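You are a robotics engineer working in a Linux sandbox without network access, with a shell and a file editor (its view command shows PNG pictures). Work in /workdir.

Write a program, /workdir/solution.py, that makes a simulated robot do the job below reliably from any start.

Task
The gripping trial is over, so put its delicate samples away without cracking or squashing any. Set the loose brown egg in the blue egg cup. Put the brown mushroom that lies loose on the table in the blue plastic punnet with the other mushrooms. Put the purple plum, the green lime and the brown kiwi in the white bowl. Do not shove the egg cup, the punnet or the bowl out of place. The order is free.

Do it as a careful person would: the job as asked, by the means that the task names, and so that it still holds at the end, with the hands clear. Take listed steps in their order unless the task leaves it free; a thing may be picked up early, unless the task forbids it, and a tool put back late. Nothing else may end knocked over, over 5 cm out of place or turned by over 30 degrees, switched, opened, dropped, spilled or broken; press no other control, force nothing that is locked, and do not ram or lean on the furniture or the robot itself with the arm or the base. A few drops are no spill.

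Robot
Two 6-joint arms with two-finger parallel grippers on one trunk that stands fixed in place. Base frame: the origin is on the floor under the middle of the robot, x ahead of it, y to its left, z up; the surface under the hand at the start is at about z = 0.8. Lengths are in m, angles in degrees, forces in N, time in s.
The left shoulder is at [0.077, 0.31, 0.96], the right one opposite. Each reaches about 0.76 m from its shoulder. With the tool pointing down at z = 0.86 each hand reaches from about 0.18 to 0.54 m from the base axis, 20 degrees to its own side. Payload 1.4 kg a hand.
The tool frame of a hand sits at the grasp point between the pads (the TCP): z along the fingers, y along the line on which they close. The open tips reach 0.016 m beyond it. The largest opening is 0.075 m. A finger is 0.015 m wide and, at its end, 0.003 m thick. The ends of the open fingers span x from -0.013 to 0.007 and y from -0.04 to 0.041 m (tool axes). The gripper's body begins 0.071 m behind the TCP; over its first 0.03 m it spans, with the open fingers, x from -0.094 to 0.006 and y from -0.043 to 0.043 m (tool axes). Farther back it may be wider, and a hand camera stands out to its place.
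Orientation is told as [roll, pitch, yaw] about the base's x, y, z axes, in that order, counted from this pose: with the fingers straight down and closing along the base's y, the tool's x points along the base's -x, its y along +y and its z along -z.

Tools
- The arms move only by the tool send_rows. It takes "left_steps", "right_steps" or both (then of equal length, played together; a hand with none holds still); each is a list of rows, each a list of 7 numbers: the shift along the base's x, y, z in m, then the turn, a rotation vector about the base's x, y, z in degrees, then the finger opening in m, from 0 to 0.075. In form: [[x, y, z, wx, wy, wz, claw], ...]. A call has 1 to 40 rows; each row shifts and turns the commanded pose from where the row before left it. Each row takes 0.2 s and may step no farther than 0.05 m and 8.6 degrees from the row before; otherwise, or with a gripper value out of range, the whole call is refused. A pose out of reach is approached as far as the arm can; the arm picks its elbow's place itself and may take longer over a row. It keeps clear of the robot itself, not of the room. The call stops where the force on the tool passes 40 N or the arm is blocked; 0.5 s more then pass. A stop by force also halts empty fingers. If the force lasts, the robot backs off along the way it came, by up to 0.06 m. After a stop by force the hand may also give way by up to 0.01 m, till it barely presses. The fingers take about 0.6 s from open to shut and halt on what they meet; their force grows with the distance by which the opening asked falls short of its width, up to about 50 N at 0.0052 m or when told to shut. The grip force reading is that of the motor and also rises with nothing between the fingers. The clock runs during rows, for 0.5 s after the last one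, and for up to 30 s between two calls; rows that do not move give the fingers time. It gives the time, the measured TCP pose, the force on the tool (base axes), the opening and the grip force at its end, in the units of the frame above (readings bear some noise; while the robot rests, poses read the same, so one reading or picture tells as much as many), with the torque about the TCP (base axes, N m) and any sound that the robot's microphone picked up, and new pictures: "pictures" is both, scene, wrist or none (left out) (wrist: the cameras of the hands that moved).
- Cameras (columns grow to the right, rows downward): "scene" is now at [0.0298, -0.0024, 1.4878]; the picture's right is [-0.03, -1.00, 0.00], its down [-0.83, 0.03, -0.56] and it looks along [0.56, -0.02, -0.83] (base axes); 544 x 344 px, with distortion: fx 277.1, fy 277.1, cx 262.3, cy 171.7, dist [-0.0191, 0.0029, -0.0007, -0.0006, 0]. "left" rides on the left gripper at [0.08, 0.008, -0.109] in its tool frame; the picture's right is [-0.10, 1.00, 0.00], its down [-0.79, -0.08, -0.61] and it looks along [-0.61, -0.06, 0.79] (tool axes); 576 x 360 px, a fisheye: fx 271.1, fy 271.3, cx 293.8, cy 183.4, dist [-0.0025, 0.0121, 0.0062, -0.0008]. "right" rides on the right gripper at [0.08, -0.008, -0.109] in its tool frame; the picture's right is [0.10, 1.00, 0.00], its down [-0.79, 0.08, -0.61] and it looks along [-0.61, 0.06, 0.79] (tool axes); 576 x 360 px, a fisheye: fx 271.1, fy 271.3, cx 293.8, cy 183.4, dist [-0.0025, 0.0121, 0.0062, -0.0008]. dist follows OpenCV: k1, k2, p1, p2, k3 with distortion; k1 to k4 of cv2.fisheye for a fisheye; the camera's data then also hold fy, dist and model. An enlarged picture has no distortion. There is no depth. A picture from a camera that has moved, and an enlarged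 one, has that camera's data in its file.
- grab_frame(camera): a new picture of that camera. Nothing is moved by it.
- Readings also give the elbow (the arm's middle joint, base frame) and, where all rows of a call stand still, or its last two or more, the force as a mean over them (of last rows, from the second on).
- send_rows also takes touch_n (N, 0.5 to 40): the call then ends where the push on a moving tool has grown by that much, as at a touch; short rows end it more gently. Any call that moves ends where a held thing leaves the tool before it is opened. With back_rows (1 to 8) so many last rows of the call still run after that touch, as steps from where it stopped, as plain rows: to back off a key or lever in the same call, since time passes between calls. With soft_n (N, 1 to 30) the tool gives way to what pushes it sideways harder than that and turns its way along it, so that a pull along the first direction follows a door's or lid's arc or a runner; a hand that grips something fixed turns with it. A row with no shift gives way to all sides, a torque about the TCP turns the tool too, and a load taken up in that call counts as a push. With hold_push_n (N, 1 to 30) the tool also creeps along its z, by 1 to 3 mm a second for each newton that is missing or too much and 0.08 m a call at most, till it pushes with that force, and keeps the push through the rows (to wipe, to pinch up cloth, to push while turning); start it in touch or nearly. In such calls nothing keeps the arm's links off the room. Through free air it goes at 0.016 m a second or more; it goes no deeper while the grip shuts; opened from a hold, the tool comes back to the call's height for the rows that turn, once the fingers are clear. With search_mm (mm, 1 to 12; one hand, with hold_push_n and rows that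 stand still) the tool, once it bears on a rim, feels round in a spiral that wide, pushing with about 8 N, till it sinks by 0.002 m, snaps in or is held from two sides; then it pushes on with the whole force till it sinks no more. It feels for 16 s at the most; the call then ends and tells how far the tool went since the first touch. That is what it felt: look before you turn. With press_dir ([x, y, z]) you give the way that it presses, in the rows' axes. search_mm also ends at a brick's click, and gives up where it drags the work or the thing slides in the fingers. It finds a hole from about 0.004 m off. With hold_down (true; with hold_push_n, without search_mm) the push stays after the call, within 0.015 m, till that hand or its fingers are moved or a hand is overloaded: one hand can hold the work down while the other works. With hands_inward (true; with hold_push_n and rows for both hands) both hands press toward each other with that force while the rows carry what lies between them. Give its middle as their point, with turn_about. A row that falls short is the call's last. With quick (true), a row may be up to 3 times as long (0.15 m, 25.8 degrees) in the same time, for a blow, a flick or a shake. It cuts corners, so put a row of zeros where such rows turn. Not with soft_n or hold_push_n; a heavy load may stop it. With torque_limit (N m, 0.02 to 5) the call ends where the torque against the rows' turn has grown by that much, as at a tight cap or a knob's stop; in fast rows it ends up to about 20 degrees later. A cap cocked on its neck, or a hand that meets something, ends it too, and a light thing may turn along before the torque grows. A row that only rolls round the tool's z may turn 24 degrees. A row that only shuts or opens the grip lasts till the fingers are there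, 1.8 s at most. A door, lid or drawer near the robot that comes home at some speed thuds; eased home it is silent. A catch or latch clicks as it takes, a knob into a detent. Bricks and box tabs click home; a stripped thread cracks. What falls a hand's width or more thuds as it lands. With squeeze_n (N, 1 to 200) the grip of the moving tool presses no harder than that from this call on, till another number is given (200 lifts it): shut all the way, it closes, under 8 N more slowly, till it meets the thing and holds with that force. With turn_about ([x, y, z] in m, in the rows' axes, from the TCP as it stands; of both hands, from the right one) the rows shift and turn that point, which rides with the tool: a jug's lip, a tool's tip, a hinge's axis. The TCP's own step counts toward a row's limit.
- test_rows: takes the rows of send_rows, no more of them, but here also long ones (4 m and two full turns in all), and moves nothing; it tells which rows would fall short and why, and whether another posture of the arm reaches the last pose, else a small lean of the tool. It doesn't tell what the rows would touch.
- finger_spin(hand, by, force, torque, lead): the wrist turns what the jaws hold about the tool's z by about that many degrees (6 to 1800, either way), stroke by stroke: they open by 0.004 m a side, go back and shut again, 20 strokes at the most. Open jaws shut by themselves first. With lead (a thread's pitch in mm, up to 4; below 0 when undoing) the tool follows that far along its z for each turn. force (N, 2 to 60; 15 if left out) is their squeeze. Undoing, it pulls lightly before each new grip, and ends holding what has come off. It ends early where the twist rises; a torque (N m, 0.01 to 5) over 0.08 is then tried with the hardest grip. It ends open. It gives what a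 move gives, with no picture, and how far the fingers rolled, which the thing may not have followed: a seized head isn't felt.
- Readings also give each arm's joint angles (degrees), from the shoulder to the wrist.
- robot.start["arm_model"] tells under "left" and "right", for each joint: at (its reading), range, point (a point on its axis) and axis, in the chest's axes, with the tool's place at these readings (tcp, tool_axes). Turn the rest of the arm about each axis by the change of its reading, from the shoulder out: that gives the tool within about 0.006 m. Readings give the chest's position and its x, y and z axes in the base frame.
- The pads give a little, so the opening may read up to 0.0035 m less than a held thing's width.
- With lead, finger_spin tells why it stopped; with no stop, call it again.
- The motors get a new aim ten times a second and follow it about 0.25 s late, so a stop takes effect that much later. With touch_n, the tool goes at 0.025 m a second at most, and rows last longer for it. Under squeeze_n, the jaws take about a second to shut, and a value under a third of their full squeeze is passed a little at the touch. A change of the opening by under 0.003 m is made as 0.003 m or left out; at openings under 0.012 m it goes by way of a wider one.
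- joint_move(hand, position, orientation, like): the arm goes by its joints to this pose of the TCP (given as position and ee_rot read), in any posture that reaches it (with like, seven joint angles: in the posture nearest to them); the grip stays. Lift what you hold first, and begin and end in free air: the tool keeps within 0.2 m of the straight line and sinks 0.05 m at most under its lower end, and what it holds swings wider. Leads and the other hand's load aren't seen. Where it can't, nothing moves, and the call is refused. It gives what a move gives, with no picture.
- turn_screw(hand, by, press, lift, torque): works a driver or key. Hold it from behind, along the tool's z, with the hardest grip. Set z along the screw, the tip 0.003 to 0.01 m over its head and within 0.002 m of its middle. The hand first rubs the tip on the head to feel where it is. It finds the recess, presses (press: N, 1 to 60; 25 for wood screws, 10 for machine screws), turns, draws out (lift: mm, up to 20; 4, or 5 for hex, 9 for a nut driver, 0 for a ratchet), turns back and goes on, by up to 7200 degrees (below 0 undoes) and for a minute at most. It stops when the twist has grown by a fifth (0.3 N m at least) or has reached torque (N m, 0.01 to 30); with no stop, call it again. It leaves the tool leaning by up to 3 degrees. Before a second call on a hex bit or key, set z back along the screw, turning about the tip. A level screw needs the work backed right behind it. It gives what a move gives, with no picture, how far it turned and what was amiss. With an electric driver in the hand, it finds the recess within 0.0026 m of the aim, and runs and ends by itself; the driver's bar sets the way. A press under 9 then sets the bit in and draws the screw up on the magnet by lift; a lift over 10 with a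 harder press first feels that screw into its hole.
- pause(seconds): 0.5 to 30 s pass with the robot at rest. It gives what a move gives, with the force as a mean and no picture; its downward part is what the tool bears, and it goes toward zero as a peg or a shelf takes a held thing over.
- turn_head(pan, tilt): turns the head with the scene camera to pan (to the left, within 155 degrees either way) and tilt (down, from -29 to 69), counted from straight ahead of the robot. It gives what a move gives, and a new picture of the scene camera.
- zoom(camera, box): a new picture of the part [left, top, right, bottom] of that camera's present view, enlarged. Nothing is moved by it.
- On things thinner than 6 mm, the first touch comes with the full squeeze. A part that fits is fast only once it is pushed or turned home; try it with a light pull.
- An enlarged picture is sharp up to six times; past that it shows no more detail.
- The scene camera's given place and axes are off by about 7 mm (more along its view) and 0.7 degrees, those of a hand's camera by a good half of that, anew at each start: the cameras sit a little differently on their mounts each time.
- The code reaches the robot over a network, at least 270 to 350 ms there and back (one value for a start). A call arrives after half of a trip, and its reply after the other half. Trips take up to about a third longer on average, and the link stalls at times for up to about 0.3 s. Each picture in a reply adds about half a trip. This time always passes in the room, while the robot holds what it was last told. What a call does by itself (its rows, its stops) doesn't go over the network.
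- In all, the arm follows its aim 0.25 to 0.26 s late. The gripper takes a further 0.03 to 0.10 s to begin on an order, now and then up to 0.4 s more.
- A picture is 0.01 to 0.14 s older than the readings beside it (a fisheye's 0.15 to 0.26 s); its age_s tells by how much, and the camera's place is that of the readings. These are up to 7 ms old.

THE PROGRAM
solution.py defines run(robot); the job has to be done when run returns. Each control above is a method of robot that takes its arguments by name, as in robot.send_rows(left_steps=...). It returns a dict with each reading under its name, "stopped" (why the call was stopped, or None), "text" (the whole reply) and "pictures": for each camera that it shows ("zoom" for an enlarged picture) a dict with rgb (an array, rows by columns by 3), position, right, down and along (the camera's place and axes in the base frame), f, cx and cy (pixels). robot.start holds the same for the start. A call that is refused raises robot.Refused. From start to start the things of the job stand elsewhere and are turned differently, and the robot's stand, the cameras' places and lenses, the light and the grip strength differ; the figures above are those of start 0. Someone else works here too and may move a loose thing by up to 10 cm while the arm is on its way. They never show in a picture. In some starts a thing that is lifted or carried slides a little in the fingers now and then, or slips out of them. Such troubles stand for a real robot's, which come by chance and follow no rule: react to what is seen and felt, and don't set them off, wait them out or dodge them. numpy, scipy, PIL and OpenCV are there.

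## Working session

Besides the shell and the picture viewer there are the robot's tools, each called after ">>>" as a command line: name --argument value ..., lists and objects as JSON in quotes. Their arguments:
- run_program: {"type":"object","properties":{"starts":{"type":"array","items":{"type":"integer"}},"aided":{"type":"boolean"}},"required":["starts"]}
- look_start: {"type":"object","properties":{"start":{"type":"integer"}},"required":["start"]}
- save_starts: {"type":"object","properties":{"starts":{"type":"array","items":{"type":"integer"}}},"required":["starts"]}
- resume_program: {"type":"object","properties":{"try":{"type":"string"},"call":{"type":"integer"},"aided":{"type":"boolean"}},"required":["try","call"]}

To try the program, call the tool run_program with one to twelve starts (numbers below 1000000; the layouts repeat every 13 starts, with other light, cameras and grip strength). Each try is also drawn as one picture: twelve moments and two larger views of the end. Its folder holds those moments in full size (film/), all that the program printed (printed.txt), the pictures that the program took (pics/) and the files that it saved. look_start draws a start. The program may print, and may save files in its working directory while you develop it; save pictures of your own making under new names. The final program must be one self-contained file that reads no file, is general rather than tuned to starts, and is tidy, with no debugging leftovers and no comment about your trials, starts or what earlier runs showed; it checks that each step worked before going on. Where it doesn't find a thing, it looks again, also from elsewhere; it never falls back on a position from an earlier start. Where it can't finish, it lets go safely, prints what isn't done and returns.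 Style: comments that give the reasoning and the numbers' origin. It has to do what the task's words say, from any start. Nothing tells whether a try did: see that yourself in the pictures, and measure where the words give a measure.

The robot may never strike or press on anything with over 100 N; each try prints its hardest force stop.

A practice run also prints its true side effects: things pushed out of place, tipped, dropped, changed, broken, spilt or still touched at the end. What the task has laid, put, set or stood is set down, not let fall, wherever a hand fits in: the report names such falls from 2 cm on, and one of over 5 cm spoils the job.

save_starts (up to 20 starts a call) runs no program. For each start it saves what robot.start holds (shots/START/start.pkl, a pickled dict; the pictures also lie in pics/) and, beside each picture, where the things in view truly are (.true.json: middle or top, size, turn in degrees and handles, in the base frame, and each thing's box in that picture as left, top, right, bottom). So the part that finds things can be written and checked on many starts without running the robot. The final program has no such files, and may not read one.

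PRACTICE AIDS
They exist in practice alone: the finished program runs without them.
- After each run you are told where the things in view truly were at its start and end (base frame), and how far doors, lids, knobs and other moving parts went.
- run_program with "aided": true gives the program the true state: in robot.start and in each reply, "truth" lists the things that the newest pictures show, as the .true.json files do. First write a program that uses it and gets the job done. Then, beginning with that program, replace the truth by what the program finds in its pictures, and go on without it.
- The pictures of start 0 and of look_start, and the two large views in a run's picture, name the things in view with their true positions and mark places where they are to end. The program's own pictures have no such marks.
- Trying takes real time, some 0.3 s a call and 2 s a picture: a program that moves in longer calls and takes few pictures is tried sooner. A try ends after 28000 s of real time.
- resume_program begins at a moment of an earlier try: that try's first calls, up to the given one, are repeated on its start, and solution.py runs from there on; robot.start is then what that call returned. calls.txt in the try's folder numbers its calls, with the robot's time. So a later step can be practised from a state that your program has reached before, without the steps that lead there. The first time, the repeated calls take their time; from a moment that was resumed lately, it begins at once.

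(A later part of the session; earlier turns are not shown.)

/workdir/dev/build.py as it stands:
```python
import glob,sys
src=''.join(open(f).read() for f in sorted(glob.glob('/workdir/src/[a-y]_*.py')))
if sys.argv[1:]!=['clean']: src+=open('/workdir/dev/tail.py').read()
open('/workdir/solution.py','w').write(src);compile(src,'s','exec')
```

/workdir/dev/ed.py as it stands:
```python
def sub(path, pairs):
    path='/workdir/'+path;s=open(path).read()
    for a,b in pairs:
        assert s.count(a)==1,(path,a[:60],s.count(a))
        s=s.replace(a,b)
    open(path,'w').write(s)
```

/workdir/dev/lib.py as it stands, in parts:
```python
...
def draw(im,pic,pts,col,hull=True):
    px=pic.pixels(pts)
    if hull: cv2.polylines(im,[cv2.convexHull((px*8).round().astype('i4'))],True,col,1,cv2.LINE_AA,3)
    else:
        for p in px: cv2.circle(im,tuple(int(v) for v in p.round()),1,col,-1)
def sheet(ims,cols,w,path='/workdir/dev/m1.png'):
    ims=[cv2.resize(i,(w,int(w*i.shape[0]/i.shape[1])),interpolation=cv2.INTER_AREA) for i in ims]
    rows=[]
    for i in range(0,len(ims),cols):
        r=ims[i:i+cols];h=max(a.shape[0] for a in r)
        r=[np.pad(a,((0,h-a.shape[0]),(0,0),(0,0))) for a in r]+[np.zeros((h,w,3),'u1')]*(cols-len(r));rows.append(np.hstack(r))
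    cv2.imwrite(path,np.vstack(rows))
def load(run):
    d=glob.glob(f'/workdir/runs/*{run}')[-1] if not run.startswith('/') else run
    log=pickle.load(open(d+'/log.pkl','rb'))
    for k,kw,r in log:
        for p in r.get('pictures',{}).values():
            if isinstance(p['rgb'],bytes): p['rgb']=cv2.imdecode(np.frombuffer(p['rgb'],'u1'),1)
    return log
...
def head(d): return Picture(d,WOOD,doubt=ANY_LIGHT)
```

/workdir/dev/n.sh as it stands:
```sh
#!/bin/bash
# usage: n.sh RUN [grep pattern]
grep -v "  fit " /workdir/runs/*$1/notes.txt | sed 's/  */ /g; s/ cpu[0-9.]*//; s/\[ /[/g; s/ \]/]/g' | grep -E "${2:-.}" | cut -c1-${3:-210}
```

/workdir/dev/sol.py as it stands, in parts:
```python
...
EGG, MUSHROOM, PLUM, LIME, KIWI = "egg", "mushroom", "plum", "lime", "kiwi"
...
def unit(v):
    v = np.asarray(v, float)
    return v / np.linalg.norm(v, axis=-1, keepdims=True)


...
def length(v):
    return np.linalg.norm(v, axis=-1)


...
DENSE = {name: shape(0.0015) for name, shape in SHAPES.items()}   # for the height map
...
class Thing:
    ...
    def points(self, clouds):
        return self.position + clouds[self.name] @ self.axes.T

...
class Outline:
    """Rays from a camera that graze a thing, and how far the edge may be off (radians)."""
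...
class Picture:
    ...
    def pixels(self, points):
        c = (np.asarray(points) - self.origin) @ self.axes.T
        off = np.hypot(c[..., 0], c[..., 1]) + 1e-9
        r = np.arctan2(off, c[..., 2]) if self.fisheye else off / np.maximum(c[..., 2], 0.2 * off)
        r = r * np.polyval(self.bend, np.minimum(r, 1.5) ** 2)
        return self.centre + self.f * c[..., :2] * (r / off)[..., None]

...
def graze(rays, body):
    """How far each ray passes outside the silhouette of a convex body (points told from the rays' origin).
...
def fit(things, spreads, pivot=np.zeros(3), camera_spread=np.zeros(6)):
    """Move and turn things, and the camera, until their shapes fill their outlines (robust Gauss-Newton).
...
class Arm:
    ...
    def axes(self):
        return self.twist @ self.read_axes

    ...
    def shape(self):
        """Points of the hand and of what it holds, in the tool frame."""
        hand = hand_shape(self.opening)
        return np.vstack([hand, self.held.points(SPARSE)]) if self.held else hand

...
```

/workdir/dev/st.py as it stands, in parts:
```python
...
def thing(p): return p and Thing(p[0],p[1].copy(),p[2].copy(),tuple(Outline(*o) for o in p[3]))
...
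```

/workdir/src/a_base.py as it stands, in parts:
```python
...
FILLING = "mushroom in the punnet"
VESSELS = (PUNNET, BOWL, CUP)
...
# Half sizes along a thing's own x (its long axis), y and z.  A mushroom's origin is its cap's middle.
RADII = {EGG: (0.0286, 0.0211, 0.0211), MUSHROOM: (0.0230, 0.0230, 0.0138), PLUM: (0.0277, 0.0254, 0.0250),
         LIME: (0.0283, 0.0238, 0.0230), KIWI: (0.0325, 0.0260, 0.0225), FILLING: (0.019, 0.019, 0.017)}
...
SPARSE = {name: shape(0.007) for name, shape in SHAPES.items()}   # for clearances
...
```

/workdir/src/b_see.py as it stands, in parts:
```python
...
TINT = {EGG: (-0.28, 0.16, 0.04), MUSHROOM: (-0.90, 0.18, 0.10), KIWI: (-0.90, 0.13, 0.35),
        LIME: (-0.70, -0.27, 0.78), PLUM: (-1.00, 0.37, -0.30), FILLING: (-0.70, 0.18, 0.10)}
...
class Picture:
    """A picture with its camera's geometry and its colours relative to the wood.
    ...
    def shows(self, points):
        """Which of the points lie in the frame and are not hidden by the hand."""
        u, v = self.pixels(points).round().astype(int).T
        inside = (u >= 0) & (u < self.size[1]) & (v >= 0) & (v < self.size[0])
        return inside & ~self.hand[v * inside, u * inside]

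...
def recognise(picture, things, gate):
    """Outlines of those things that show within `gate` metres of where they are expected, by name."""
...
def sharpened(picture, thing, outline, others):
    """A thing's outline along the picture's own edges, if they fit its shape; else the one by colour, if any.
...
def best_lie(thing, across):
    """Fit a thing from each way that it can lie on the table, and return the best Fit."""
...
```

```bash
cd /workdir; cat src/b_see.py
```

```text
# ---------------------------------------------------------------------------------------------------
# Seeing
# ---------------------------------------------------------------------------------------------------

# Colours are told as logarithms (brightness, red/green, green/blue) less those of the table's wood.
# That takes out the light and the camera's cast, and leaves a shadow with nearly the wood's own hue.
WOOD = np.array([4.5, 0.20, 0.28])   # under neutral light
# By how much the wood's hue may differ: from that, between two cameras, and between one camera's pictures.
ANY_LIGHT, ANY_CAMERA, SAME_CAMERA = 0.3, 0.15, 0.04
TINT = {EGG: (-0.28, 0.16, 0.04), MUSHROOM: (-0.90, 0.18, 0.10), KIWI: (-0.90, 0.13, 0.35),
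        LIME: (-0.70, -0.27, 0.78), PLUM: (-1.00, 0.37, -0.30), FILLING: (-0.70, 0.18, 0.10)}
TINT_SPREAD = {EGG: (0.22, 0.05, 0.05), MUSHROOM: (0.22, 0.05, 0.06), KIWI: (0.35, 0.05, 0.09),
               LIME: (0.45, 0.12, 0.30), PLUM: (0.40, 0.13, 0.13), FILLING: (0.5, 0.1, 0.15)}
CLIPPED = 240   # from this level on, red no longer keeps step with the other channels
BOWL_VIEW = TABLE + 0.135   # to a camera below this height the bowl merges with the white wall behind it


@dataclass
class Outline:
    """Rays from a camera that graze a thing, and how far the edge may be off (radians)."""
    origin: np.ndarray
    rays: np.ndarray
    blur: float
    traced: bool = False   # along the picture's edges, not along the end of a colour


@dataclass
class Lump:
    """A round part of a mask: the pixel at its middle and the radius of its largest circle in pixels."""
    mask: np.ndarray
    middle: np.ndarray
    radius: float


def disc(radius):
    size = 2 * max(1, round(radius)) + 1
    return cv2.getStructuringElement(cv2.MORPH_ELLIPSE, (size, size))


def gap_to(mask):
    """Each pixel's distance from the mask."""
    return cv2.distanceTransform((~mask).astype(np.uint8), cv2.DIST_L2, 5)


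def filled(mask, radius):
    """The mask without cracks and holes (highlights, the white inside of the cup)."""
    return ndimage.binary_fill_holes(cv2.morphologyEx(mask.astype(np.uint8), cv2.MORPH_CLOSE, disc(radius)))


def cleaned(mask, radius):
    """The same, and without specks."""
    return filled(cv2.morphologyEx(mask.astype(np.uint8), cv2.MORPH_OPEN, disc(1)), radius)


def main_parts(mask, share):
    """The connected parts of a mask that have at least this share of the largest one's area."""
    labels, _ = ndimage.label(mask)
    sizes = np.bincount(labels[mask], minlength=1)
    return mask & (sizes >= share * sizes.max())[labels]


class Picture:
    """A picture with its camera's geometry and its colours relative to the wood.

    A hand camera's place is taken from where the arm is believed to be, not from its raw readings.
    """

    def __init__(self, data, wood, arm=None, doubt=SAME_CAMERA):
        self.arm = arm
        self.size = data["rgb"].shape[:2]
        self.f, self.centre = data["f"], np.array([data["cx"], data["cy"]])
        self.fisheye = data.get("model") == "fisheye"
        dist = list(data.get("dist", [0, 0]))
        # Radial distortion as a polynomial; the tangential part stays under half a pixel.
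        self.bend = (dist[:4] if self.fisheye else dist[:2])[::-1] + [1.0]
        self.origin = np.array(data["position"])
        self.axes = np.array([data["right"], data["down"], data["along"]])
        self.held = None
        if arm:
            self.origin = arm.position + arm.twist @ (self.origin - arm.read_position) + arm.axes @ arm.mount
            self.axes = self.axes @ arm.twist.T
            self.held = arm.held and arm.held.out_of(arm.position, arm.axes)
        # Blurring tames the grain; adding 6 keeps the grain of black parts from looking like colour.
        self.blur = 0.6 + self.f / 1500
        self.rgb = cv2.GaussianBlur(data["rgb"].astype(np.float32), (0, 0), self.blur)
        logs = np.log(self.rgb + 6)
        colour = np.dstack([logs.mean(2), logs[..., 0] - logs[..., 1], logs[..., 1] - logs[..., 2]])
        self.hand = np.zeros(self.size, bool) if arm is None else self.hand_mask()
        self.wood = self.wood_colour(colour, wood, doubt)
        self.light, self.red, self.yellow = np.moveaxis(colour - self.wood, 2, 0)

    def pixels(self, points):
        c = (np.asarray(points) - self.origin) @ self.axes.T
        off = np.hypot(c[..., 0], c[..., 1]) + 1e-9
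        r = np.arctan2(off, c[..., 2]) if self.fisheye else off / np.maximum(c[..., 2], 0.2 * off)
        r = r * np.polyval(self.bend, np.minimum(r, 1.5) ** 2)
        return self.centre + self.f * c[..., :2] * (r / off)[..., None]

    def rays(self, pixels):
        p = (np.asarray(pixels, float) - self.centre) / self.f
        r = bent = length(p)[..., None] + 1e-9
        for _ in range(5):
            r = bent / np.polyval(self.bend, r ** 2)
        theta = r if self.fisheye else np.arctan(r)
        return np.concatenate([p / bent * np.sin(theta), np.cos(theta)], -1) @ self.axes

    def on_level(self, pixels, height):
        """Where the pixels' rays meet a level plane (far away for rays that do not descend)."""
        rays = self.rays(pixels)
        return self.origin + rays * (height - self.origin[2]) / np.minimum(rays[..., 2:], -0.02)

    def scale(self, point):
        """Pixels per metre at a point."""
        way = np.asarray(point) - self.origin
        return self.f / (length(way) if self.fisheye else max(way @ self.axes[2], 0.03))

    def shows(self, points):
        """Which of the points lie in the frame and are not hidden by the hand."""
        u, v = self.pixels(points).round().astype(int).T
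        inside = (u >= 0) & (u < self.size[1]) & (v >= 0) & (v < self.size[0])
        return inside & ~self.hand[v * inside, u * inside]

    def wood_colour(self, colour, wood, doubt):
        """The commonest colour, within `doubt` of a guess, among the lit pixels that look at the table.

        A hue that is new is taken only from the strip between the floor and the mat, on which the job lies.
        A camera keeps its cast while its exposure changes, so later it is only touched up, on plenty of pixels.
        """
        near, far, least = (0.42, 0.62, 0.002) if doubt > SAME_CAMERA else (0.3, 0.8, 0.04)
        v, u = np.mgrid[0:self.size[0]:4, 0:self.size[1]:4]
        x, y, _ = np.moveaxis(self.on_level(np.stack([u, v], -1), TABLE), 2, 0)
        usable = (self.rgb[v, u, 0] < CLIPPED) & ~self.hand[v, u]
        sample = colour[v, u][usable & (x > near) & (x < far) & (np.abs(y) < 0.6)]
        for window in (ANY_LIGHT, ANY_CAMERA, 0.08, SAME_CAMERA):
            alike = sample[(np.abs(sample[:, 1:] - wood[1:]) < window).all(1)]
            if window <= doubt and len(alike) > least * u.size:
                wood = np.median(alike[alike[:, 0] >= np.percentile(alike[:, 0], 30)], 0)
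        return wood

    def cover(self, points):
        """Mask of the convex body with these surface points."""
        corners = cv2.convexHull(np.clip(self.pixels(points), -3000, 3000).round().astype(np.int32))
        return cv2.fillConvexPoly(np.zeros(self.size, np.uint8), corners, 1).astype(bool)

    def hand_mask(self):
        arm = self.arm
        parts = [np.vstack(finger_edges(arm.opening, side, 0.005, FINGER[i:i + 2]))
                 for side in (1, -1) for i in range(len(FINGER) - 1)]
        parts.append(np.array([(x, y, -0.058) for x in (FINGER_FRONT, -0.098) for y in np.linspace(-0.07, 0.07, 9)]))
        return np.any([self.cover(arm.position + part @ arm.axes.T) for part in parts], 0)

    def blue(self):
        # Blue plastic lies near (-0.75, -0.75); the bluest wall or floor stays above a sum of -0.75.
        return (self.red + self.yellow < -0.8) & (self.yellow < -0.4) & ~self.hand

    def white(self):
        # The bowl lies near (-0.15, -0.17) and is bright; shadows that come near that hue are dark.
        return (self.red < -0.06) & (self.yellow < -0.06) & (self.light > -0.45) & ~self.blue() & ~self.hand

    def produce(self):
        # Egg, mushroom, kiwi and plum are redder than wood by 0.13 or more: the edge is at half that.
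        # The lime is greener than the yellow mat behind the things, and less bright.
        green = (self.yellow - 2 * self.red - 0.5 * np.maximum(self.light, 0) > 0.55) & (self.yellow > 0.05)
        brown = self.red + 0.12 * np.abs(self.yellow) * (self.red > 0.02) > 0.08
        mask = brown | green
        if self.held:   # its side towards the palm is black
            near = gap_to(self.cover(self.held.points(SPARSE))) < 0.015 * self.scale(self.held.position)
            mask |= near & (self.light < -1.6) & ~self.blue()
        return mask & ~self.hand

    def glaring(self):
        """Where red is clipped, egg and wood look alike."""
        return (self.rgb[..., 0] > CLIPPED) & (self.red + self.yellow > -0.2)

    def bare(self):
        """Wood, lit or in shadow."""
        return (np.abs(self.red + 0.02) < 0.09) & (np.abs(self.yellow + 0.02) < 0.14) & (self.light > -1.2)

    def vacancy(self, thing):
        """The share of a thing, less a margin of 8 mm, in whose place the wood or the yellow mat shows."""
        points = thing.points(COLOURED)
        points = points - 0.008 * unit(points - points.mean(0))
        u, v = self.pixels(points[self.shows(points)]).round().astype(int).T
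        # Shadows do not count: the shaded inside of a white vessel has much the same colour.
        ground = (self.yellow > -0.1) & (self.light > -0.5) & ~self.produce() & ~self.white()
        if thing.name in (EGG, CUP):
            ground &= ~self.glaring()
        return ground[v, u].sum() / len(points)

    def lumps(self, mask, least):
        """Split a mask into round lumps of at least this radius in pixels, also where they touch.

        Each lump grows from the deepest point that is left.
        """
        mask = cleaned(mask, self.f / 300)
        labels, _ = ndimage.label(mask)
        left = gap_to(~np.pad(mask, 1))[1:-1, 1:-1].copy()
        v, u = np.indices(self.size, np.float32)
        seeds = []
        while len(seeds) < 24 and left.max() >= least:
            row, column = np.unravel_index(left.argmax(), self.size)
            radius, own = float(left[row, column]), labels == labels[row, column]
            gap = np.hypot(u - column, v - row) - radius
            left[own & (gap < 0.2 * radius + 0.6 * left)] = 0
            seeds.append((np.where(own & (gap < 0.8 * radius), gap, np.inf), np.array([column, row]), radius))
        nearest = np.min([gap for gap, _, _ in seeds] + [np.full(self.size, 1e9)], 0)
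        return [Lump(gap == nearest, middle, radius) for gap, middle, radius in seeds]

    def tint_misfit(self, mask, name):
        """How unlike the named thing's colour a lump is, in squared standard deviations."""
        if self.held and name == self.held.name:
            return 0.0
        tint = np.array([np.median(channel[mask]) for channel in (self.light, self.red, self.yellow)])
        return float((((tint - TINT[name]) / TINT_SPREAD[name]) ** 2).sum())

    def unhidden(self, pixels, hidden):
        """Which pixels are clear of the frame, the hand and the hidden part, by what their outlines may be off."""
        gap = gap_to(np.pad((self.hand | hidden)[1:-1, 1:-1], 1, constant_values=True))
        return ndimage.map_coordinates(gap, np.moveaxis(pixels, -1, 0)[::-1], order=0) > 2 + self.f / 110

    def outline(self, mask, hidden=False):
        """The mask's true edge: not where the hand, the frame or something hidden cuts it, nor its dents."""
        if mask.sum() < 20:
            return None
        contours, _ = cv2.findContours(mask.astype(np.uint8), cv2.RETR_EXTERNAL, cv2.CHAIN_APPROX_NONE)
        edge = np.vstack(contours)[:, 0]
        # The edge runs half a pixel outside the middles of the mask's last pixels.
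        rays = self.rays(edge + 0.5 * unit(edge - edge.mean(0) + 1e-6))
        convex = graze(rays, rays)[0] > -2.0 / self.f
        kept = convex & self.unhidden(edge, hidden)
        count = round(80 * kept.mean())
        if count < 12:
            return None
        return Outline(self.origin, rays[kept][np.linspace(0, kept.sum() - 1, count).astype(int)], self.blur / self.f)

    def trace(self, thing, reach, hidden):
        """The smooth path of most contrast within `reach` metres of a thing's silhouette (dynamic programming)."""
        corners = cv2.convexHull(self.pixels(thing.points(SILHOUETTE)).astype(np.float32))[:, 0]
        corners = np.vstack([corners, corners[:1]])
        way = np.concatenate([[0], np.cumsum(length(np.diff(corners, axis=0)))])
        ring = np.column_stack([np.interp(np.arange(80) * way[-1] / 80, way, part) for part in corners.T])
        outward = unit((np.roll(ring, -1, 0) - np.roll(ring, 1, 0))[:, ::-1] * [1, -1])
        reach = max(reach * self.scale(thing.position), 3)
        offsets = np.arange(-reach, reach, self.blur / 2)
        pixels = (ring[:, None] + offsets[:, None] * outward[:, None]).astype(np.float32)
        visible = self.unhidden(pixels, hidden)
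        # Scaled so that a sharp edge gives its height in grey levels; grain gives about 5.
        slopes = np.gradient(cv2.remap(self.rgb, pixels, None, cv2.INTER_LINEAR), axis=1)
        contrast = 6 * visible * length(slopes)
        if thing.name in (CUP, PUNNET):   # the blue has to end there, not begin as round the cup's white inside
            contrast *= slopes[..., 0] > slopes[..., 2]
        bends = ((offsets[:, None] - offsets) / (0.35 * way[-1] / 80)) ** 2
        total, choices = np.zeros(len(offsets)), []
        for gain in np.tile(np.log1p(contrast / 8), (3, 1)):   # of three laps, the middle one has no loose ends
            choices.append((total - bends).argmax(1))
            total = (total - bends).max(1) + gain
        path = [total.argmax()]
        for choice in choices[:0:-1]:
            path.append(choice[path[-1]])
        picks = np.arange(80), np.array(path[::-1][80:160])
        kept = contrast[picks] > 12
        if kept.sum() < max(20, 0.5 * visible[picks].sum()):
            return None
        return Outline(self.origin, self.rays(pixels[picks][kept]), self.blur / self.f, traced=True)


def assign(costs, limit):
    """The cheapest pairing of rows with columns, as {row: column}; no pair may cost more than the limit."""
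    costs = np.array(costs, float)
    if not costs.size:
        return {}
    pairs = zip(*linear_sum_assignment(np.minimum(costs, limit)))
    return {row: column for row, column in pairs if costs[row, column] < limit}


def recognise(picture, things, gate):
    """Outlines of those things that show within `gate` metres of where they are expected, by name."""
    things = things + [picture.held] if picture.held else things
    things = [thing for thing in things if picture.shows(thing.points(SPARSE)).mean() > 0.2]
    distance = {thing.name: length(thing.position - picture.origin) for thing in things}
    masks = {}

    round_ones = [thing for thing in things if thing.name in TINT]
    if round_ones:
        radii = [picture.scale(thing.position) * np.median(RADII[thing.name]) for thing in round_ones]
        lumps = picture.lumps(picture.produce(), max(3, 0.45 * min(radii)))
        # Besides its colour and place, a lump's size tells; a half hidden one may look much smaller.
        costs = [[picture.tint_misfit(lump.mask, thing.name) / 4
                  + 9 * (length(lump.middle - picture.pixels(thing.position)) / picture.scale(thing.position)
                         / gate) ** 2
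                  + (np.log(lump.radius / radius) / (0.15 if lump.radius > radius else 0.3)) ** 2
                  for lump in lumps] for thing, radius in zip(round_ones, radii)]
        masks = {round_ones[i].name: lumps[j].mask for i, j in assign(costs, 16).items()}

    # Cup and punnet share one colour: each blue pixel goes to the one that is expected nearer to it.
    vessels = {thing.name: thing for thing in things if thing.name in VESSELS}
    gaps = {name: gap_to(picture.cover(thing.points(SPARSE))) / picture.scale(thing.position)
            for name, thing in vessels.items()}
    blue = cleaned(picture.blue(), picture.f / 300)
    for name, gap in gaps.items():
        if name != BOWL:
            nearest = np.min([gaps[other] for other in gaps if other != BOWL], 0)
            masks[name] = main_parts(blue & (gap == nearest) & (gap < gate), 0.15)
        elif picture.origin[2] > BOWL_VIEW:
            masks[name] = main_parts(cleaned(picture.white(), picture.f / 300) & (gap < gate), 0.15)

    outlines = {}
    for name, mask in masks.items():
        if name in (CUP, PUNNET):
            hidden = blue & ~mask
        else:
            hidden = np.any([masks[other] for other in masks if distance[other] < distance[name]]
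                            + [np.zeros_like(mask)], 0)
        if name in gaps:
            hidden = hidden | (gaps[name] >= gate)
        if name != FILLING and (outline := picture.outline(mask, hidden)):
            outlines[name] = outline
    return outlines


def graze(rays, body):
    """How far each ray passes outside the silhouette of a convex body (points told from the rays' origin).

    Also gives the silhouette's outward normal and the point on the ray there.
    """
    middle = unit(body.mean(0))
    across = unit(np.cross(middle, np.eye(3)[np.abs(middle).argmin()]))
    flat = body @ np.stack([across, np.cross(middle, across)], 1) / np.maximum(body @ middle, 1e-3)[:, None]
    first = body[cv2.convexHull(flat.astype(np.float32), returnPoints=False)[:, 0]]
    second = np.roll(first, -1, 0)
    normals = unit(np.cross(second, first) + 1e-15)
    side = (rays @ normals.T).argmax(1)
    first, second, normals = first[side], second[side], normals[side]
    before, after = length(np.cross(rays, first)), length(np.cross(rays, second))
    depth = (length(first) * after + length(second) * before + 1e-12) / (before + after + 1e-12)
    return depth * (rays * normals).sum(1), normals, depth[:, None] * rays


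def edge_miss(thing, origin, rays, swell, traced):
    """The same for a thing's outline.  A colour that ends on a vessel's wall is no miss, and has no normal."""
    miss, normal, place = graze(rays, thing.points(SILHOUETTE if traced else COLOURED) - origin)
    outside = miss > swell
    if thing.name in WALLED and not traced:
        miss[outside], normal[outside], place[outside] = graze(rays[outside], thing.points(WALLED) - origin)
    telling = ~outside | (miss > swell)
    return (miss - swell) * telling, normal * telling[:, None], place


@dataclass
class Fit:
    things: list
    misses: list          # for each thing, the median miss of its newest outline (m)
    shift: np.ndarray     # how the camera had to be moved
    twist: np.ndarray     # and turned about the pivot
    cost: float


def fit(things, spreads, pivot=np.zeros(3), camera_spread=np.zeros(6)):
    """Move and turn things, and the camera, until their shapes fill their outlines (robust Gauss-Newton).

    A spread says how far a guess may be off along and about the base's axes (m, radians).  The newest
    outlines are all from the one camera.  Older ones may be offset, so they only tell how a thing is turned.
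    """
    # Each row of unknowns is a shift, a turn and a swell: a colour may end a millimetre outside or inside an
    # edge, while a traced edge is as true as the shape.
    rows = [[*camera_spread, 0.0]] + [[*spread, 0.0] for spread in spreads]
    links = []
    for i, thing in enumerate(things, 1):
        for age, outline in enumerate(thing.outlines):
            noise = 0.0003 + 0.7 * outline.blur * length(thing.position - outline.origin)
            links.append((i, len(rows) if age else 0, len(rows), outline, noise))
            swell = ROUGHNESS.get(thing.name, 0.0002) if outline.traced else 0.001
            rows.append([0.015 * bool(age)] * 3 + [0.0] * 3 + [np.hypot(noise - 0.0003, swell)])
    spread = np.array(rows)
    x = np.zeros_like(spread)   # in units of the spreads

    def posed(i, change):
        thing = things[i - 1]
        return replace(thing, position=thing.position + change[i, :3], axes=turn(change[i, 3:6]) @ thing.axes)

    for coarse in [*np.geomspace(0.012, 0.0005, 14), 0, 0, 0, 0]:
        change = x * spread
        slopes, misses, weights, medians, cost = [], [], [], [], 0.0
        for i, camera, own, outline, noise in links:
            thing, twist, centre = posed(i, change), turn(change[camera, 3:6]), pivot + change[camera, :3]
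            origin = centre + twist @ (outline.origin - pivot)
            miss, normal, place = edge_miss(thing, origin, outline.rays @ twist.T, change[own, 6], outline.traced)
            slope = np.zeros((len(miss), *x.shape))
            slope[:, i, :6] = -np.hstack([normal, np.cross(origin + place - thing.position, normal)])
            slope[:, camera, :6] = np.hstack([normal, np.cross(origin + place - centre, normal)])
            slope[:, own, 6] = -length(normal)
            # Cauchy's loss lets stray parts of an edge go; about five neighbouring rays share one error.
            tolerance = max(coarse, noise)
            stray = 1 + (miss / (1.5 * tolerance)) ** 2
            slopes.append((slope * spread).reshape(len(miss), -1))
            misses.append(miss)
            weights.append(1 / (5 * tolerance ** 2 * stray))
            cost += 1.5 ** 2 / 5 * np.log(stray).sum()
            if camera == 0:
                medians.append(float(np.median(np.abs(miss))))
        # The same loss on the things' places lets one go that has been moved, rather than the camera.
        trust = np.ones_like(x)
        trust[1:len(things) + 1, :2] = 1 / (1 + (x[1:len(things) + 1, :2] ** 2).sum(1, keepdims=True) / 4)
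        slope, miss, weight = np.vstack(slopes), np.concatenate(misses), np.concatenate(weights)
        normal_matrix = slope.T @ (weight[:, None] * slope) + np.diag(trust.ravel())
        x -= np.linalg.solve(normal_matrix, slope.T @ (weight * miss) + (trust * x).ravel()).reshape(x.shape)
    change = x * spread
    return Fit([posed(i + 1, change) for i in range(len(things))], medians, change[0, :3], turn(change[0, 3:6]),
               cost + (trust * x ** 2).sum())


def sharpened(picture, thing, outline, others):
    """A thing's outline along the picture's own edges, if they fit its shape; else the one by colour, if any.

    Colour ends a millimetre or two inside a glossy edge, which would put the cup a centimetre too far away,
    and in an overexposed picture the egg has the wood's colour.
    """
    nearer = [other.points(SPARSE) for other in others
              if length(other.position - picture.origin) < length(thing.position - picture.origin)]
    hidden = np.any([picture.cover(points) for points in nearer if picture.shows(points).any()] + [picture.hand], 0)
    spread = np.array([0.01, 0.01, 0.01, 0.05, 0.05, 0.05]) if thing.name in VESSELS else [0.01] * 3 + [0.2] * 3
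    best, most = outline, 0
    for traced in (outline, picture.trace(thing, 0.012, hidden)):
        posed = thing
        for _ in range(2):
            if traced:
                posed = fit([replace(posed, outlines=(traced,))], [spread]).things[0]
                traced = picture.trace(posed, 0.003, hidden)
        if traced:
            miss = graze(traced.rays, posed.points(SILHOUETTE) - picture.origin)[0]
            agreeing = (np.abs(miss - np.median(miss)) < 0.001).sum()
            if agreeing > max(most, 0.7 * len(miss)):
                best, most = traced, agreeing
    return best


def resting_spread(name, across):
    """Spread of a thing that rests on the table: it can slide, and swing round unless it is round."""
    swing = {CUP: 0.0, BOWL: 0.0, MUSHROOM: 0.0, PUNNET: 0.08}.get(name, 0.4)
    tip = 0.0 if name in VESSELS else 0.1
    return np.array([across, across, 0.0003 if name in VESSELS else 0.001, tip, tip, swing])


def best_lie(thing, across):
    """Fit a thing from each way that it can lie on the table, and return the best Fit."""
    level = [(heading, 0, 0.0) for heading in range(0, 180, 45)]
    lies = {KIWI: level, LIME: level, PUNNET: [(heading, 0, 0.0) for heading in range(0, 180, 15)],
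            # An egg lies with its thin end dipping by about 10 degrees, unless it leans on something.
            EGG: [(heading, dip, doubt) for heading in range(0, 360, 45)
                  for dip, doubt in ((10, 0.0), (45, 6.0), (-40, 6.0))],
            PLUM: [(0, 90, 0.0)] + [(heading, 0, 3.0) for heading in range(0, 180, 45)],
            # A mushroom that has tipped over rests on the edges of its cap and its stem.
            MUSHROOM: [(0, 0, 0.0)] + [(heading, 52, 6.0) for heading in range(0, 360, 45)]}
    fits = []
    for heading, dip, doubt in lies.get(thing.name, [(0, 0, 0.0)]):
        axes = Rotation.from_euler("ZY", [heading, dip], degrees=True).as_matrix()
        height = TABLE - (SPARSE[thing.name] @ axes[2]).min()
        spread = resting_spread(thing.name, across)
        if doubt:
            spread[2:] = 0.002, 0.3, 0.3, 0.4
        result = fit([replace(thing, position=np.array([*thing.position[:2], height]), axes=axes)], [spread])
        fits.append(replace(result, cost=result.cost + doubt))
    return min(fits, key=lambda result: result.cost)


def camera_mount(picture, arm):
    """How far a hand camera sits from its given place (tool axes), found from the fingers' outlines.

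    The score is the contrast across the expected outline: the fingers are darker than their background.
    """
    def contrast(shifts):
        total = -0.01 * ((shifts / 0.004) ** 2).sum(1)   # the mounts vary by about 4 mm
        for side in (1, -1):
            _, outer, inner, _ = finger_edges(arm.opening, side, 0.003, FINGER[:4])
            rim = np.vstack([outer[::-1], resample([(FINGER_FRONT, *inner[0, 1:]), inner[0]], 0.003)[:-1], inner])
            pixels = picture.pixels(arm.position + (rim - shifts[:, None]) @ arm.axes.T)
            outward = unit(np.gradient(pixels, axis=1)[..., ::-1] * [-side, side])
            outside, inside = (ndimage.map_coordinates(picture.light, (pixels + way * outward).T[::-1], order=1)
                               for way in (1.5, -1.5))
            total = total + np.tanh((outside - inside) / 0.6).mean(0) / 2
        return total

    best = np.zeros(3)
    for step, reach in ((0.0015, 8), (0.0005, 3), (0.0002, 2)):
        shifts = best + step * (np.indices([2 * reach + 1] * 3).reshape(3, -1).T - reach)
        best = shifts[contrast(shifts).argmax()]
    return best
```

```bash
cd /workdir/dev; cat lib.py; python - <<'E'
from lib import *
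r='026_start76'
S=pickle.load(open(f'/workdir/runs/{r}/states.pkl','rb'));log=pickle.load(open(f'/workdir/runs/{r}/log.pkl','rb'))
ims=[]
for n in range(120,158):
    k,kw,rep=log[n]
    if k=='zoom' and kw['camera']=='left':
        im=cv2.imdecode(np.frombuffer(rep['pictures']['zoom']['rgb'],np.uint8),1)[...,::-1]
        s=300/max(im.shape[:2]);im=cv2.resize(im,None,fx=s,fy=s,interpolation=cv2.INTER_AREA);o=np.zeros((300,300,3),np.uint8);o[:im.shape[0],:im.shape[1]]=im;ims.append(o);print(n,end=' ')
ims+=[ims[0]*0]*(8-len(ims))
cv2.imwrite('/tmp/a.png',np.vstack([np.hstack(ims[:4]),np.hstack(ims[4:8])]))
E
```

```text
import glob,pickle,json,sys,time
src=''.join(open(f).read() for f in sorted(glob.glob('/workdir/src/[a-y]_*.py')))
open('/workdir/dev/sol.py','w').write(src)
sys.path.insert(0,'/workdir/dev')
from sol import *
np.set_printoptions(precision=1,suppress=True,linewidth=170)
def tool_of(r,h): return np.array(r[h+'_position']),Rotation.from_euler('xyz',r[h+'_ee_rot'],degrees=True).as_matrix()@DOWN,r[h+'_opening']
def draw(im,pic,pts,col,hull=True):
    px=pic.pixels(pts)
    if hull: cv2.polylines(im,[cv2.convexHull((px*8).round().astype('i4'))],True,col,1,cv2.LINE_AA,3)
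    else:
        for p in px: cv2.circle(im,tuple(int(v) for v in p.round()),1,col,-1)
def sheet(ims,cols,w,path='/workdir/dev/m1.png'):
    ims=[cv2.resize(i,(w,int(w*i.shape[0]/i.shape[1])),interpolation=cv2.INTER_AREA) for i in ims]
    rows=[]
    for i in range(0,len(ims),cols):
        r=ims[i:i+cols];h=max(a.shape[0] for a in r)
        r=[np.pad(a,((0,h-a.shape[0]),(0,0),(0,0))) for a in r]+[np.zeros((h,w,3),'u1')]*(cols-len(r));rows.append(np.hstack(r))
    cv2.imwrite(path,np.vstack(rows))
def load(run):
    d=glob.glob(f'/workdir/runs/*{run}')[-1] if not run.startswith('/') else run
    log=pickle.load(open(d+'/log.pkl','rb'))
    for k,kw,r in log:
        for p in r.get('pictures',{}).values():
            if isinstance(p['rgb'],bytes): p['rgb']=cv2.imdecode(np.frombuffer(p['rgb'],'u1'),1)
    return log
def pics(log,ns,cols=3,w=480):
    ims=[]
    for n in ns:
        for p in log[n][2].get('pictures',{}).values():
            im=p['rgb'][...,::-1].copy();cv2.putText(im,str(n),(5,20),0,.7,(0,255,0),2);ims.append(im)
    sheet(ims,cols,w)
NM={"egg":EGG,"egg cup":CUP,"brown mushroom":MUSHROOM,"mushroom punnet":PUNNET,"plum":PLUM,"cereal bowl":BOWL,"lime":LIME,"kiwi":KIWI}
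def true_things(th):
    W={}
    for t in th:
        if t['name'] in NM:
            n=NM[t['name']];p=np.array(t['centre'])
            if n in VESSELS: p[2]=TABLE
            if n==MUSHROOM and t.get('tilt',0)<25: p[2]+=0.0048
            W[n]=Thing(n,p)
    return W
class FakeRobot:
    def __init__(s,log): s.start=log[0][2]
def views(run):
    """yield (n, camera, Picture, arm, truth things, wide picture)"""
    log=load(run);arms={h:Arm(FakeRobot(log),h) for h in('left','right')};W={};wide=None
    for n,(k,kw,r) in enumerate(log):
        if 'left_position' in r:
            for a in arms.values(): a.read(r)
        W={**W,**true_things(r.get('truth') or [])}
        if n and r.get('pictures'):
            cam=kw.get('camera','scene');arm=arms.get(cam);d=list(r['pictures'].values())[0]
            yield n,cam,k=='zoom',d,arm,W
def head(d): return Picture(d,WOOD,doubt=ANY_LIGHT)
123 127 132 137 142 150 153 156 
```

View /tmp/a.png

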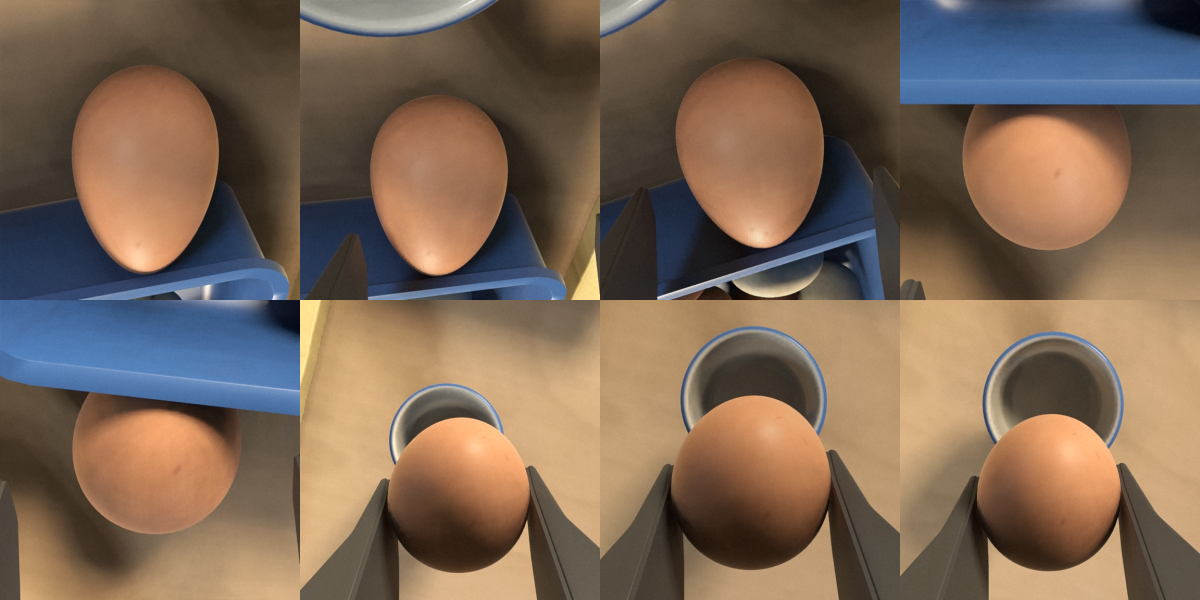

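```bash
cd /workdir/dev; cat > eo2.py <<'E'
from lib import *
def lie(t): a=t.axes[:,0];return f'{np.degrees(np.arctan2(a[1],a[0])):.0f}/{-np.degrees(np.arcsin(a[2])):.0f}'
def seq_of(r):
    S=pickle.load(open(f'/workdir/runs/{r}/states.pkl','rb'));seq=[]
    for n in sorted(S):
        e=[t for t in S[n]['things'] if t[0]==EGG]
        if not e: continue
        _,p,ax,os=e[0];os=[Outline(*o) for o in os]
        if not os: continue
        if len(os)==1: seq=[(p,ax,os[0])];continue
        if np.allclose(os[0].origin,seq[-1][2].origin): continue
        seq.append((p,ax,os[0]))
    return seq
if __name__=='__main__':
  for r in '026_start76 019_start76 019_start63 020_start63 024_start89'.split():
    print(r)
    for p,ax,o in seq_of(r)[:4]:
        row=[]
        for d in range(-10,-81,-10):
            best=[]
            for h in (-140,-125,-110,-95,-80):
                T=Thing(EGG,p,Rotation.from_euler('ZY',[h,d],degrees=True).as_matrix(),(o,))
                f=fit([T],[[.01,.01,.01,0,0,0]]);best.append((f.cost,h))
            row.append('%.1f(%d)'%min(best))
        print('  ',lie(Thing(EGG,p,ax)),len(o.rays),o.traced,(unit(p-o.origin)*10).round(0),*row)
E
python eo2.py; ./n.sh 026_start76 "^ *egg \["; python - <<'E'
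import pickle
log=pickle.load(open('/workdir/runs/026_start76/log.pkl','rb'))
print([t for t in log[0][2]['truth'] if t['name']=='egg'])
E
```

```text
026_start76
   -13/10 80 False [ 6.  2. -7.] 41.1(-80) 38.7(-80) 36.4(-80) 32.3(-95) 24.6(-80) 22.1(-80) 25.8(-95) 32.7(-95)
   -107/-57 71 True [ 1. -7. -7.] 5.2(-95) 1.6(-95) 3.0(-95) 6.8(-95) 5.4(-110) 2.5(-110) 1.3(-125) 5.2(-140)
   -123/-70 80 True [ 1. -8. -6.] 27.1(-95) 12.2(-95) 2.1(-95) 5.7(-95) 12.7(-110) 6.5(-110) 3.2(-125) 6.2(-140)
   -111/-65 79 True [ 0. -8. -6.] 31.1(-95) 17.2(-95) 6.6(-95) 7.1(-95) 12.5(-95) 9.4(-110) 5.3(-110) 2.0(-140)
019_start76
   -13/10 80 False [ 6.  2. -7.] 40.8(-80) 38.5(-80) 36.2(-80) 32.1(-95) 24.5(-80) 22.1(-80) 25.8(-95) 32.7(-110)
   -107/-41 80 True [ 7. -2. -7.] 11.4(-80) 5.9(-80) 6.9(-95) 2.1(-110) 13.1(-125) 37.5(-125) 58.2(-140) 73.4(-140)
   -114/-45 52 True [ 2.  4. -9.] 3.7(-95) 2.9(-95) 2.1(-95) 1.7(-95) 0.8(-110) 1.1(-110) 0.6(-140) 3.9(-140)
   -105/-39 44 True [ 1.  5. -8.] 1.6(-95) 1.3(-95) 0.9(-95) 0.5(-95) 0.3(-110) 0.2(-110) 0.3(-110) 2.6(-125)
019_start63
   -60/7 59 False [ 8. -3. -6.] 7.0(-80) 6.4(-80) 5.8(-95) 5.4(-125) 8.1(-140) 19.3(-140) 30.9(-140) 41.1(-140)
   -102/-30 74 True [ 2. -8. -6.] 19.2(-95) 7.7(-95) 13.3(-95) 7.6(-110) 14.7(-110) 9.4(-140) 14.9(-140) 35.7(-140)
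   94/16 68 True [ 3.  3. -9.] 26.1(-95) 23.5(-95) 20.9(-110) 13.0(-125) 8.1(-125) 6.9(-110) 7.5(-140) 10.3(-140)
   -148/-66 45 True [ 2.  6. -8.] 1.2(-95) 1.2(-95) 0.8(-110) 0.3(-110) 0.4(-110) 0.3(-110) 0.5(-125) 3.6(-140)
020_start63
   -13/10 80 False [ 6.  2. -7.] 40.6(-80) 38.3(-80) 36.1(-80) 31.8(-95) 24.5(-80) 22.0(-80) 25.7(-95) 32.9(-95)
   -104/-57 68 True [ 1. -7. -7.] 4.2(-95) 3.3(-95) 4.6(-95) 6.9(-95) 7.5(-110) 5.0(-110) 4.6(-125) 3.2(-140)
   -103/-53 80 True [ 0. -8. -5.] 32.9(-95) 19.3(-95) 6.9(-95) 6.4(-95) 13.5(-110) 10.5(-110) 10.3(-125) 3.9(-140)
024_start89
   -13/11 80 False [ 6.  2. -7.] 39.4(-80) 37.6(-80) 35.3(-95) 30.9(-95) 24.9(-80) 21.4(-95) 24.5(-95) 31.2(-110)
   -111/-46 80 True [ 7. -2. -7.] 18.8(-80) 8.6(-80) 14.9(-95) 10.0(-95) 8.2(-110) 29.4(-125) 52.1(-125) 68.5(-140)
   -109/-46 52 True [ 2.  4. -9.] 3.4(-95) 2.4(-95) 1.3(-95) 0.5(-95) 0.5(-95) 1.6(-95) 0.8(-140) 4.7(-140)
   -103/-42 45 True [ 2.  5. -8.] 1.7(-95) 1.2(-95) 0.7(-95) 0.3(-95) 0.3(-95) 0.3(-125) 1.3(-140) 5.5(-140)
 egg [607.6 194.7 820.7] h-13/d10 err[-5.4 12.7 -4.3]
[{'name': 'egg', 'centre': [0.613, 0.182, 0.825], 'size': [0.043, 0.043, 0.057], 'yaw': -68.0, 'tilt': 51, 'foot_top_z': [0.786, 0.865]}]
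```

```bash
cd /workdir/dev; cat > eo3.py <<'E'
from eo2 import *
ims=[]
for r in '026_start76 019_start63 020_start63'.split():
    log=load(r);p,ax,o=seq_of(r)[0]
    for n,(k,kw,rep) in enumerate(log):
        if k=='zoom' and kw['camera']=='scene':
            d=rep['pictures']['zoom'];pic=head(d);c=pic.pixels(p)
            if np.allclose(pic.origin,o.origin) and length(c-np.array(pic.size[::-1])/2)<0.15*pic.size[0]:
                im=d['rgb'][...,::-1].copy();draw(im,pic,o.origin+o.rays,(0,255,0),False);ims.append(im);print(r,n,pic.size,kw['box']);break
sheet(ims,3,400)
E
python eo3.py
```

```text
026_start76 14 (346, 544) [193, 148, 214, 171]
020_start63 14 (346, 544) [186, 140, 209, 166]
```

View /workdir/dev/m1.png

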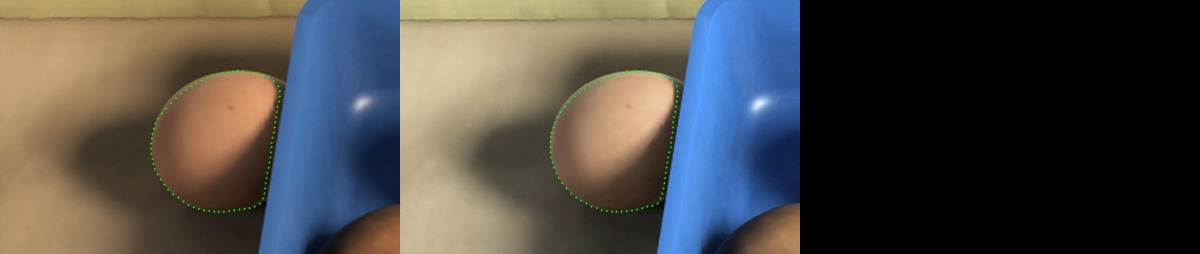

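```bash
cd /workdir/dev; cat > eshape.py <<'E'
from lib import *
import sol
D=[]
for d in sorted(glob.glob('/workdir/runs/*')):
    if d.split('/')[-1][:3] not in ('019','020','024','026'): continue
    try: S=pickle.load(open(d+'/states.pkl','rb'))
    except: continue
    last=None;k=0
    for n in sorted(S):
        e=[t for t in S[n]['things'] if t[0]==EGG];tr=S[n]['truth'].get(EGG)
        if not e or not tr or not e[0][3] or S[n]['arms']['left']['held']: continue
        o=Outline(*e[0][3][0])
        if not o.traced or len(o.rays)<70 or (last is not None and np.allclose(last,o.origin)): continue
        last=o.origin;a=e[0][2][:,0];h=np.degrees(np.arctan2(a[1],a[0]))
        if tr['tilt']<70: h=-102
        D.append((Thing(EGG,e[0][1],Rotation.from_euler('ZY',[h,tr['tilt']-90],degrees=True).as_matrix(),(o,)),tr['tilt'],-np.degrees(np.arcsin(a[2]))))
print(len(D),np.percentile([d[1] for d in D],[0,10,50,90,100]),'dip err',np.percentile([d[2]-(d[1]-90) for d in D if d[1]>70],[0,10,50,90,100]))
pickle.dump(D,open('/tmp/eggD.pkl','wb'))
T=[fit([d[0]],[[.01,.01,.01,0,0,.2]]).things[0] for d in D]
# residual by the egg's own x
X=[];M=[]
for t in T:
    o=t.outlines[0];m,nrm,pl=graze(o.rays,t.points(DENSE)-o.origin);X+=list((o.origin+pl-t.position)@t.axes[:,0]);M+=list(m-np.median(m)*0)
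X=np.array(X)*1000;M=np.array(M)*1000
for lo in range(-30,30,4): s=(X>=lo)&(X<lo+4);print(lo,s.sum(),np.round(np.percentile(M[s],[25,50,75]),2).tolist() if s.any() else '')
E
python eshape.py
```

```text
68 [ 50.   55.9  98.  102.  109. ] dip err [-8.6 -1.5  1.3  4.2  9.4]
-30 253 [-0.14, -0.09, -0.03]
-26 468 [-0.1, -0.06, 0.01]
-22 594 [-0.1, -0.06, 0.0]
-18 450 [-0.07, -0.03, 0.03]
-14 388 [-0.07, -0.02, 0.04]
-10 361 [-0.04, 0.01, 0.08]
-6 336 [-0.03, 0.03, 0.09]
-2 334 [-0.01, 0.04, 0.09]
2 343 [-0.0, 0.03, 0.08]
6 343 [-0.04, 0.01, 0.07]
10 333 [-0.08, -0.01, 0.05]
14 341 [-0.14, -0.06, 0.01]
18 303 [-0.13, -0.04, 0.02]
22 283 [-0.1, -0.03, 0.02]
26 245 [-0.17, -0.09, -0.03]
```

```bash
cd /workdir/dev; python - <<'E'
from ed import sub
sub('src/a_base.py',[("EGG: (0.0286, 0.0211, 0.0211)","EGG: (0.0285, 0.0211, 0.0211)")])
sub('src/b_see.py',[
("""    things = things + [picture.held] if picture.held else things
    things = [thing for thing in things if picture.shows(thing.points(SPARSE)).mean() > 0.2]
    distance = {thing.name: length(thing.position - picture.origin) for thing in things}
    masks = {}

    round_ones = [thing for thing in things if thing.name in TINT]
""","""    things = things + [picture.held] if picture.held else things
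    shares = [picture.shows(thing.points(SPARSE)).mean() for thing in things]
    shown = {thing.name for thing, share in zip(things, shares) if share > 0.2} - {FILLING}
    round_ones = [thing for thing, share in zip(things, shares) if share > 0.2 and thing.name in TINT]
    # A vessel that shows too little for an outline of its own may still hide a part of its neighbour.
    vessels = {thing.name: thing for thing, share in zip(things, shares) if share > 0 and thing.name in VESSELS}
    distance = {thing.name: length(thing.position - picture.origin) for thing in [*round_ones, *vessels.values()]}
    masks = {}

"""),
("""    vessels = {thing.name: thing for thing in things if thing.name in VESSELS}
    gaps =""","""    gaps ="""),
("""        if name != FILLING and (outline""","""        if name in shown and (outline"""),
])
E
cat > eo4.py <<'E'
from eo2 import *
def ang(t):
    a=Rotation.from_euler('ZY',[-103,-39],degrees=True).as_matrix()[:,0];return f'{np.degrees(np.arccos(abs(a@t.axes[:,0]))):.0f}'
for r in '026_start76 019_start76 020_start63 024_start89 017_start63 014_start24'.split():
    log=load(r);seq=seq_of(r);p,ax,o=seq[0]
    S=pickle.load(open(f'/workdir/runs/{r}/states.pkl','rb'));s=next(S[n] for n in sorted(S) if S[n]['things'])
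    things=[Thing(*t[:3]) for t in s['things']];wood=head(log[1][2]['pictures']['scene']).wood
    for n,(k,kw,rep) in enumerate(log):
        if k=='zoom' and kw['camera']=='scene':
            d=rep['pictures']['zoom'];pic=Picture(d,wood);c=pic.pixels(p)
            if np.allclose(pic.origin,o.origin) and length(c-np.array(pic.size[::-1])/2)<0.15*pic.size[0]: break
    else: print(r,'none');continue
    o1=recognise(pic,things,0.03)[EGG];T=best_lie(Thing(EGG,p,ax,(o1,)),0.015).things[0]
    o2=sharpened(pic,T,o1,things);T2=best_lie(Thing(EGG,p,ax,(o2,)),0.015).things[0]
    print(r,len(o1.rays),lie(T),ang(T),'| sharp',o2.traced,len(o2.rays),lie(T2),ang(T2))
    for lab,first in (('col',[o1]),('shp',[o2]),('non',[])):
        out=[];kept=list(first)
        for p_,ax_,o_ in seq[1:]:
            kept=[o_]+kept[-3:];t=best_lie(Thing(EGG,p_,ax_,tuple(kept)),0.0005).things[0];out.append(lie(t)+':'+ang(t))
        print('   ',lab,*out)
E
python eo4.py
```

```text
026_start76 48 -45/10 73 | sharp True 48 -54/11 68
    col -99/-35:5 -97/-34:7 -99/-37:4 -98/-36:5
    shp -98/-34:6 -97/-33:7 -99/-37:4 -98/-35:5
    non -97/-29:11 -97/-33:7 -99/-37:4 -99/-36:4Traceback (most recent call last):
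  File "/workdir/dev/eo4.py", line 7, in <module>
    things=[Thing(*t[:3]) for t in s['things']];wood=head(log[1][2]['pictures']['scene']).wood
                                                          ~~~~~~~~~~~~~~~~~~~~~^^^^^^^^^
KeyError: 'scene'
```

```bash
cd /workdir/dev; sed -i "s/wood=head(log\[1\]\[2\]\['pictures'\]\['scene'\]).wood/wood=head(next(x[2] for x in log if x[0]=='turn_head')['pictures']['scene']).wood/" eo4.py; python eo4.py
```

```text
026_start76 48 -45/10 73 | sharp True 48 -54/11 68
    col -99/-35:5 -97/-34:7 -99/-37:4 -98/-36:5
    shp -98/-34:6 -97/-33:7 -99/-37:4 -98/-35:5
    non -97/-29:11 -97/-33:7 -99/-37:4 -99/-36:4
019_start76 48 -45/10 73 | sharp True 48 -55/11 67
    col -105/-39:1 -108/-41:4 -105/-39:2 -105/-39:1
    shp -105/-39:1 -108/-41:4 -105/-39:2 -105/-39:1
    non -106/-39:2 -109/-41:5 -106/-40:2 -105/-39:2
020_start63 48 -45/10 73 | sharp True 47 -55/11 67
    col -99/-41:3 -99/-39:3
    shp -98/-34:7 -99/-39:3
    non -93/7:47 -100/-39:3
024_start89 49 -49/10 70 | sharp True 46 -57/11 66
    col -109/-45:7 -105/-43:4 -104/-43:4
    shp -108/-45:7 -105/-43:4 -104/-42:4
    non -109/-45:8 -106/-43:5 -104/-43:4
017_start63 none
014_start24 49 -46/10 72 | sharp True 48 -55/11 67
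    col -110/-42:6 -108/-41:4
    shp -110/-42:6 -108/-41:4
    non -111/-43:7 -109/-42:5
```

```bash
cd /workdir/dev; python build.py
```

```text
(no output)
```

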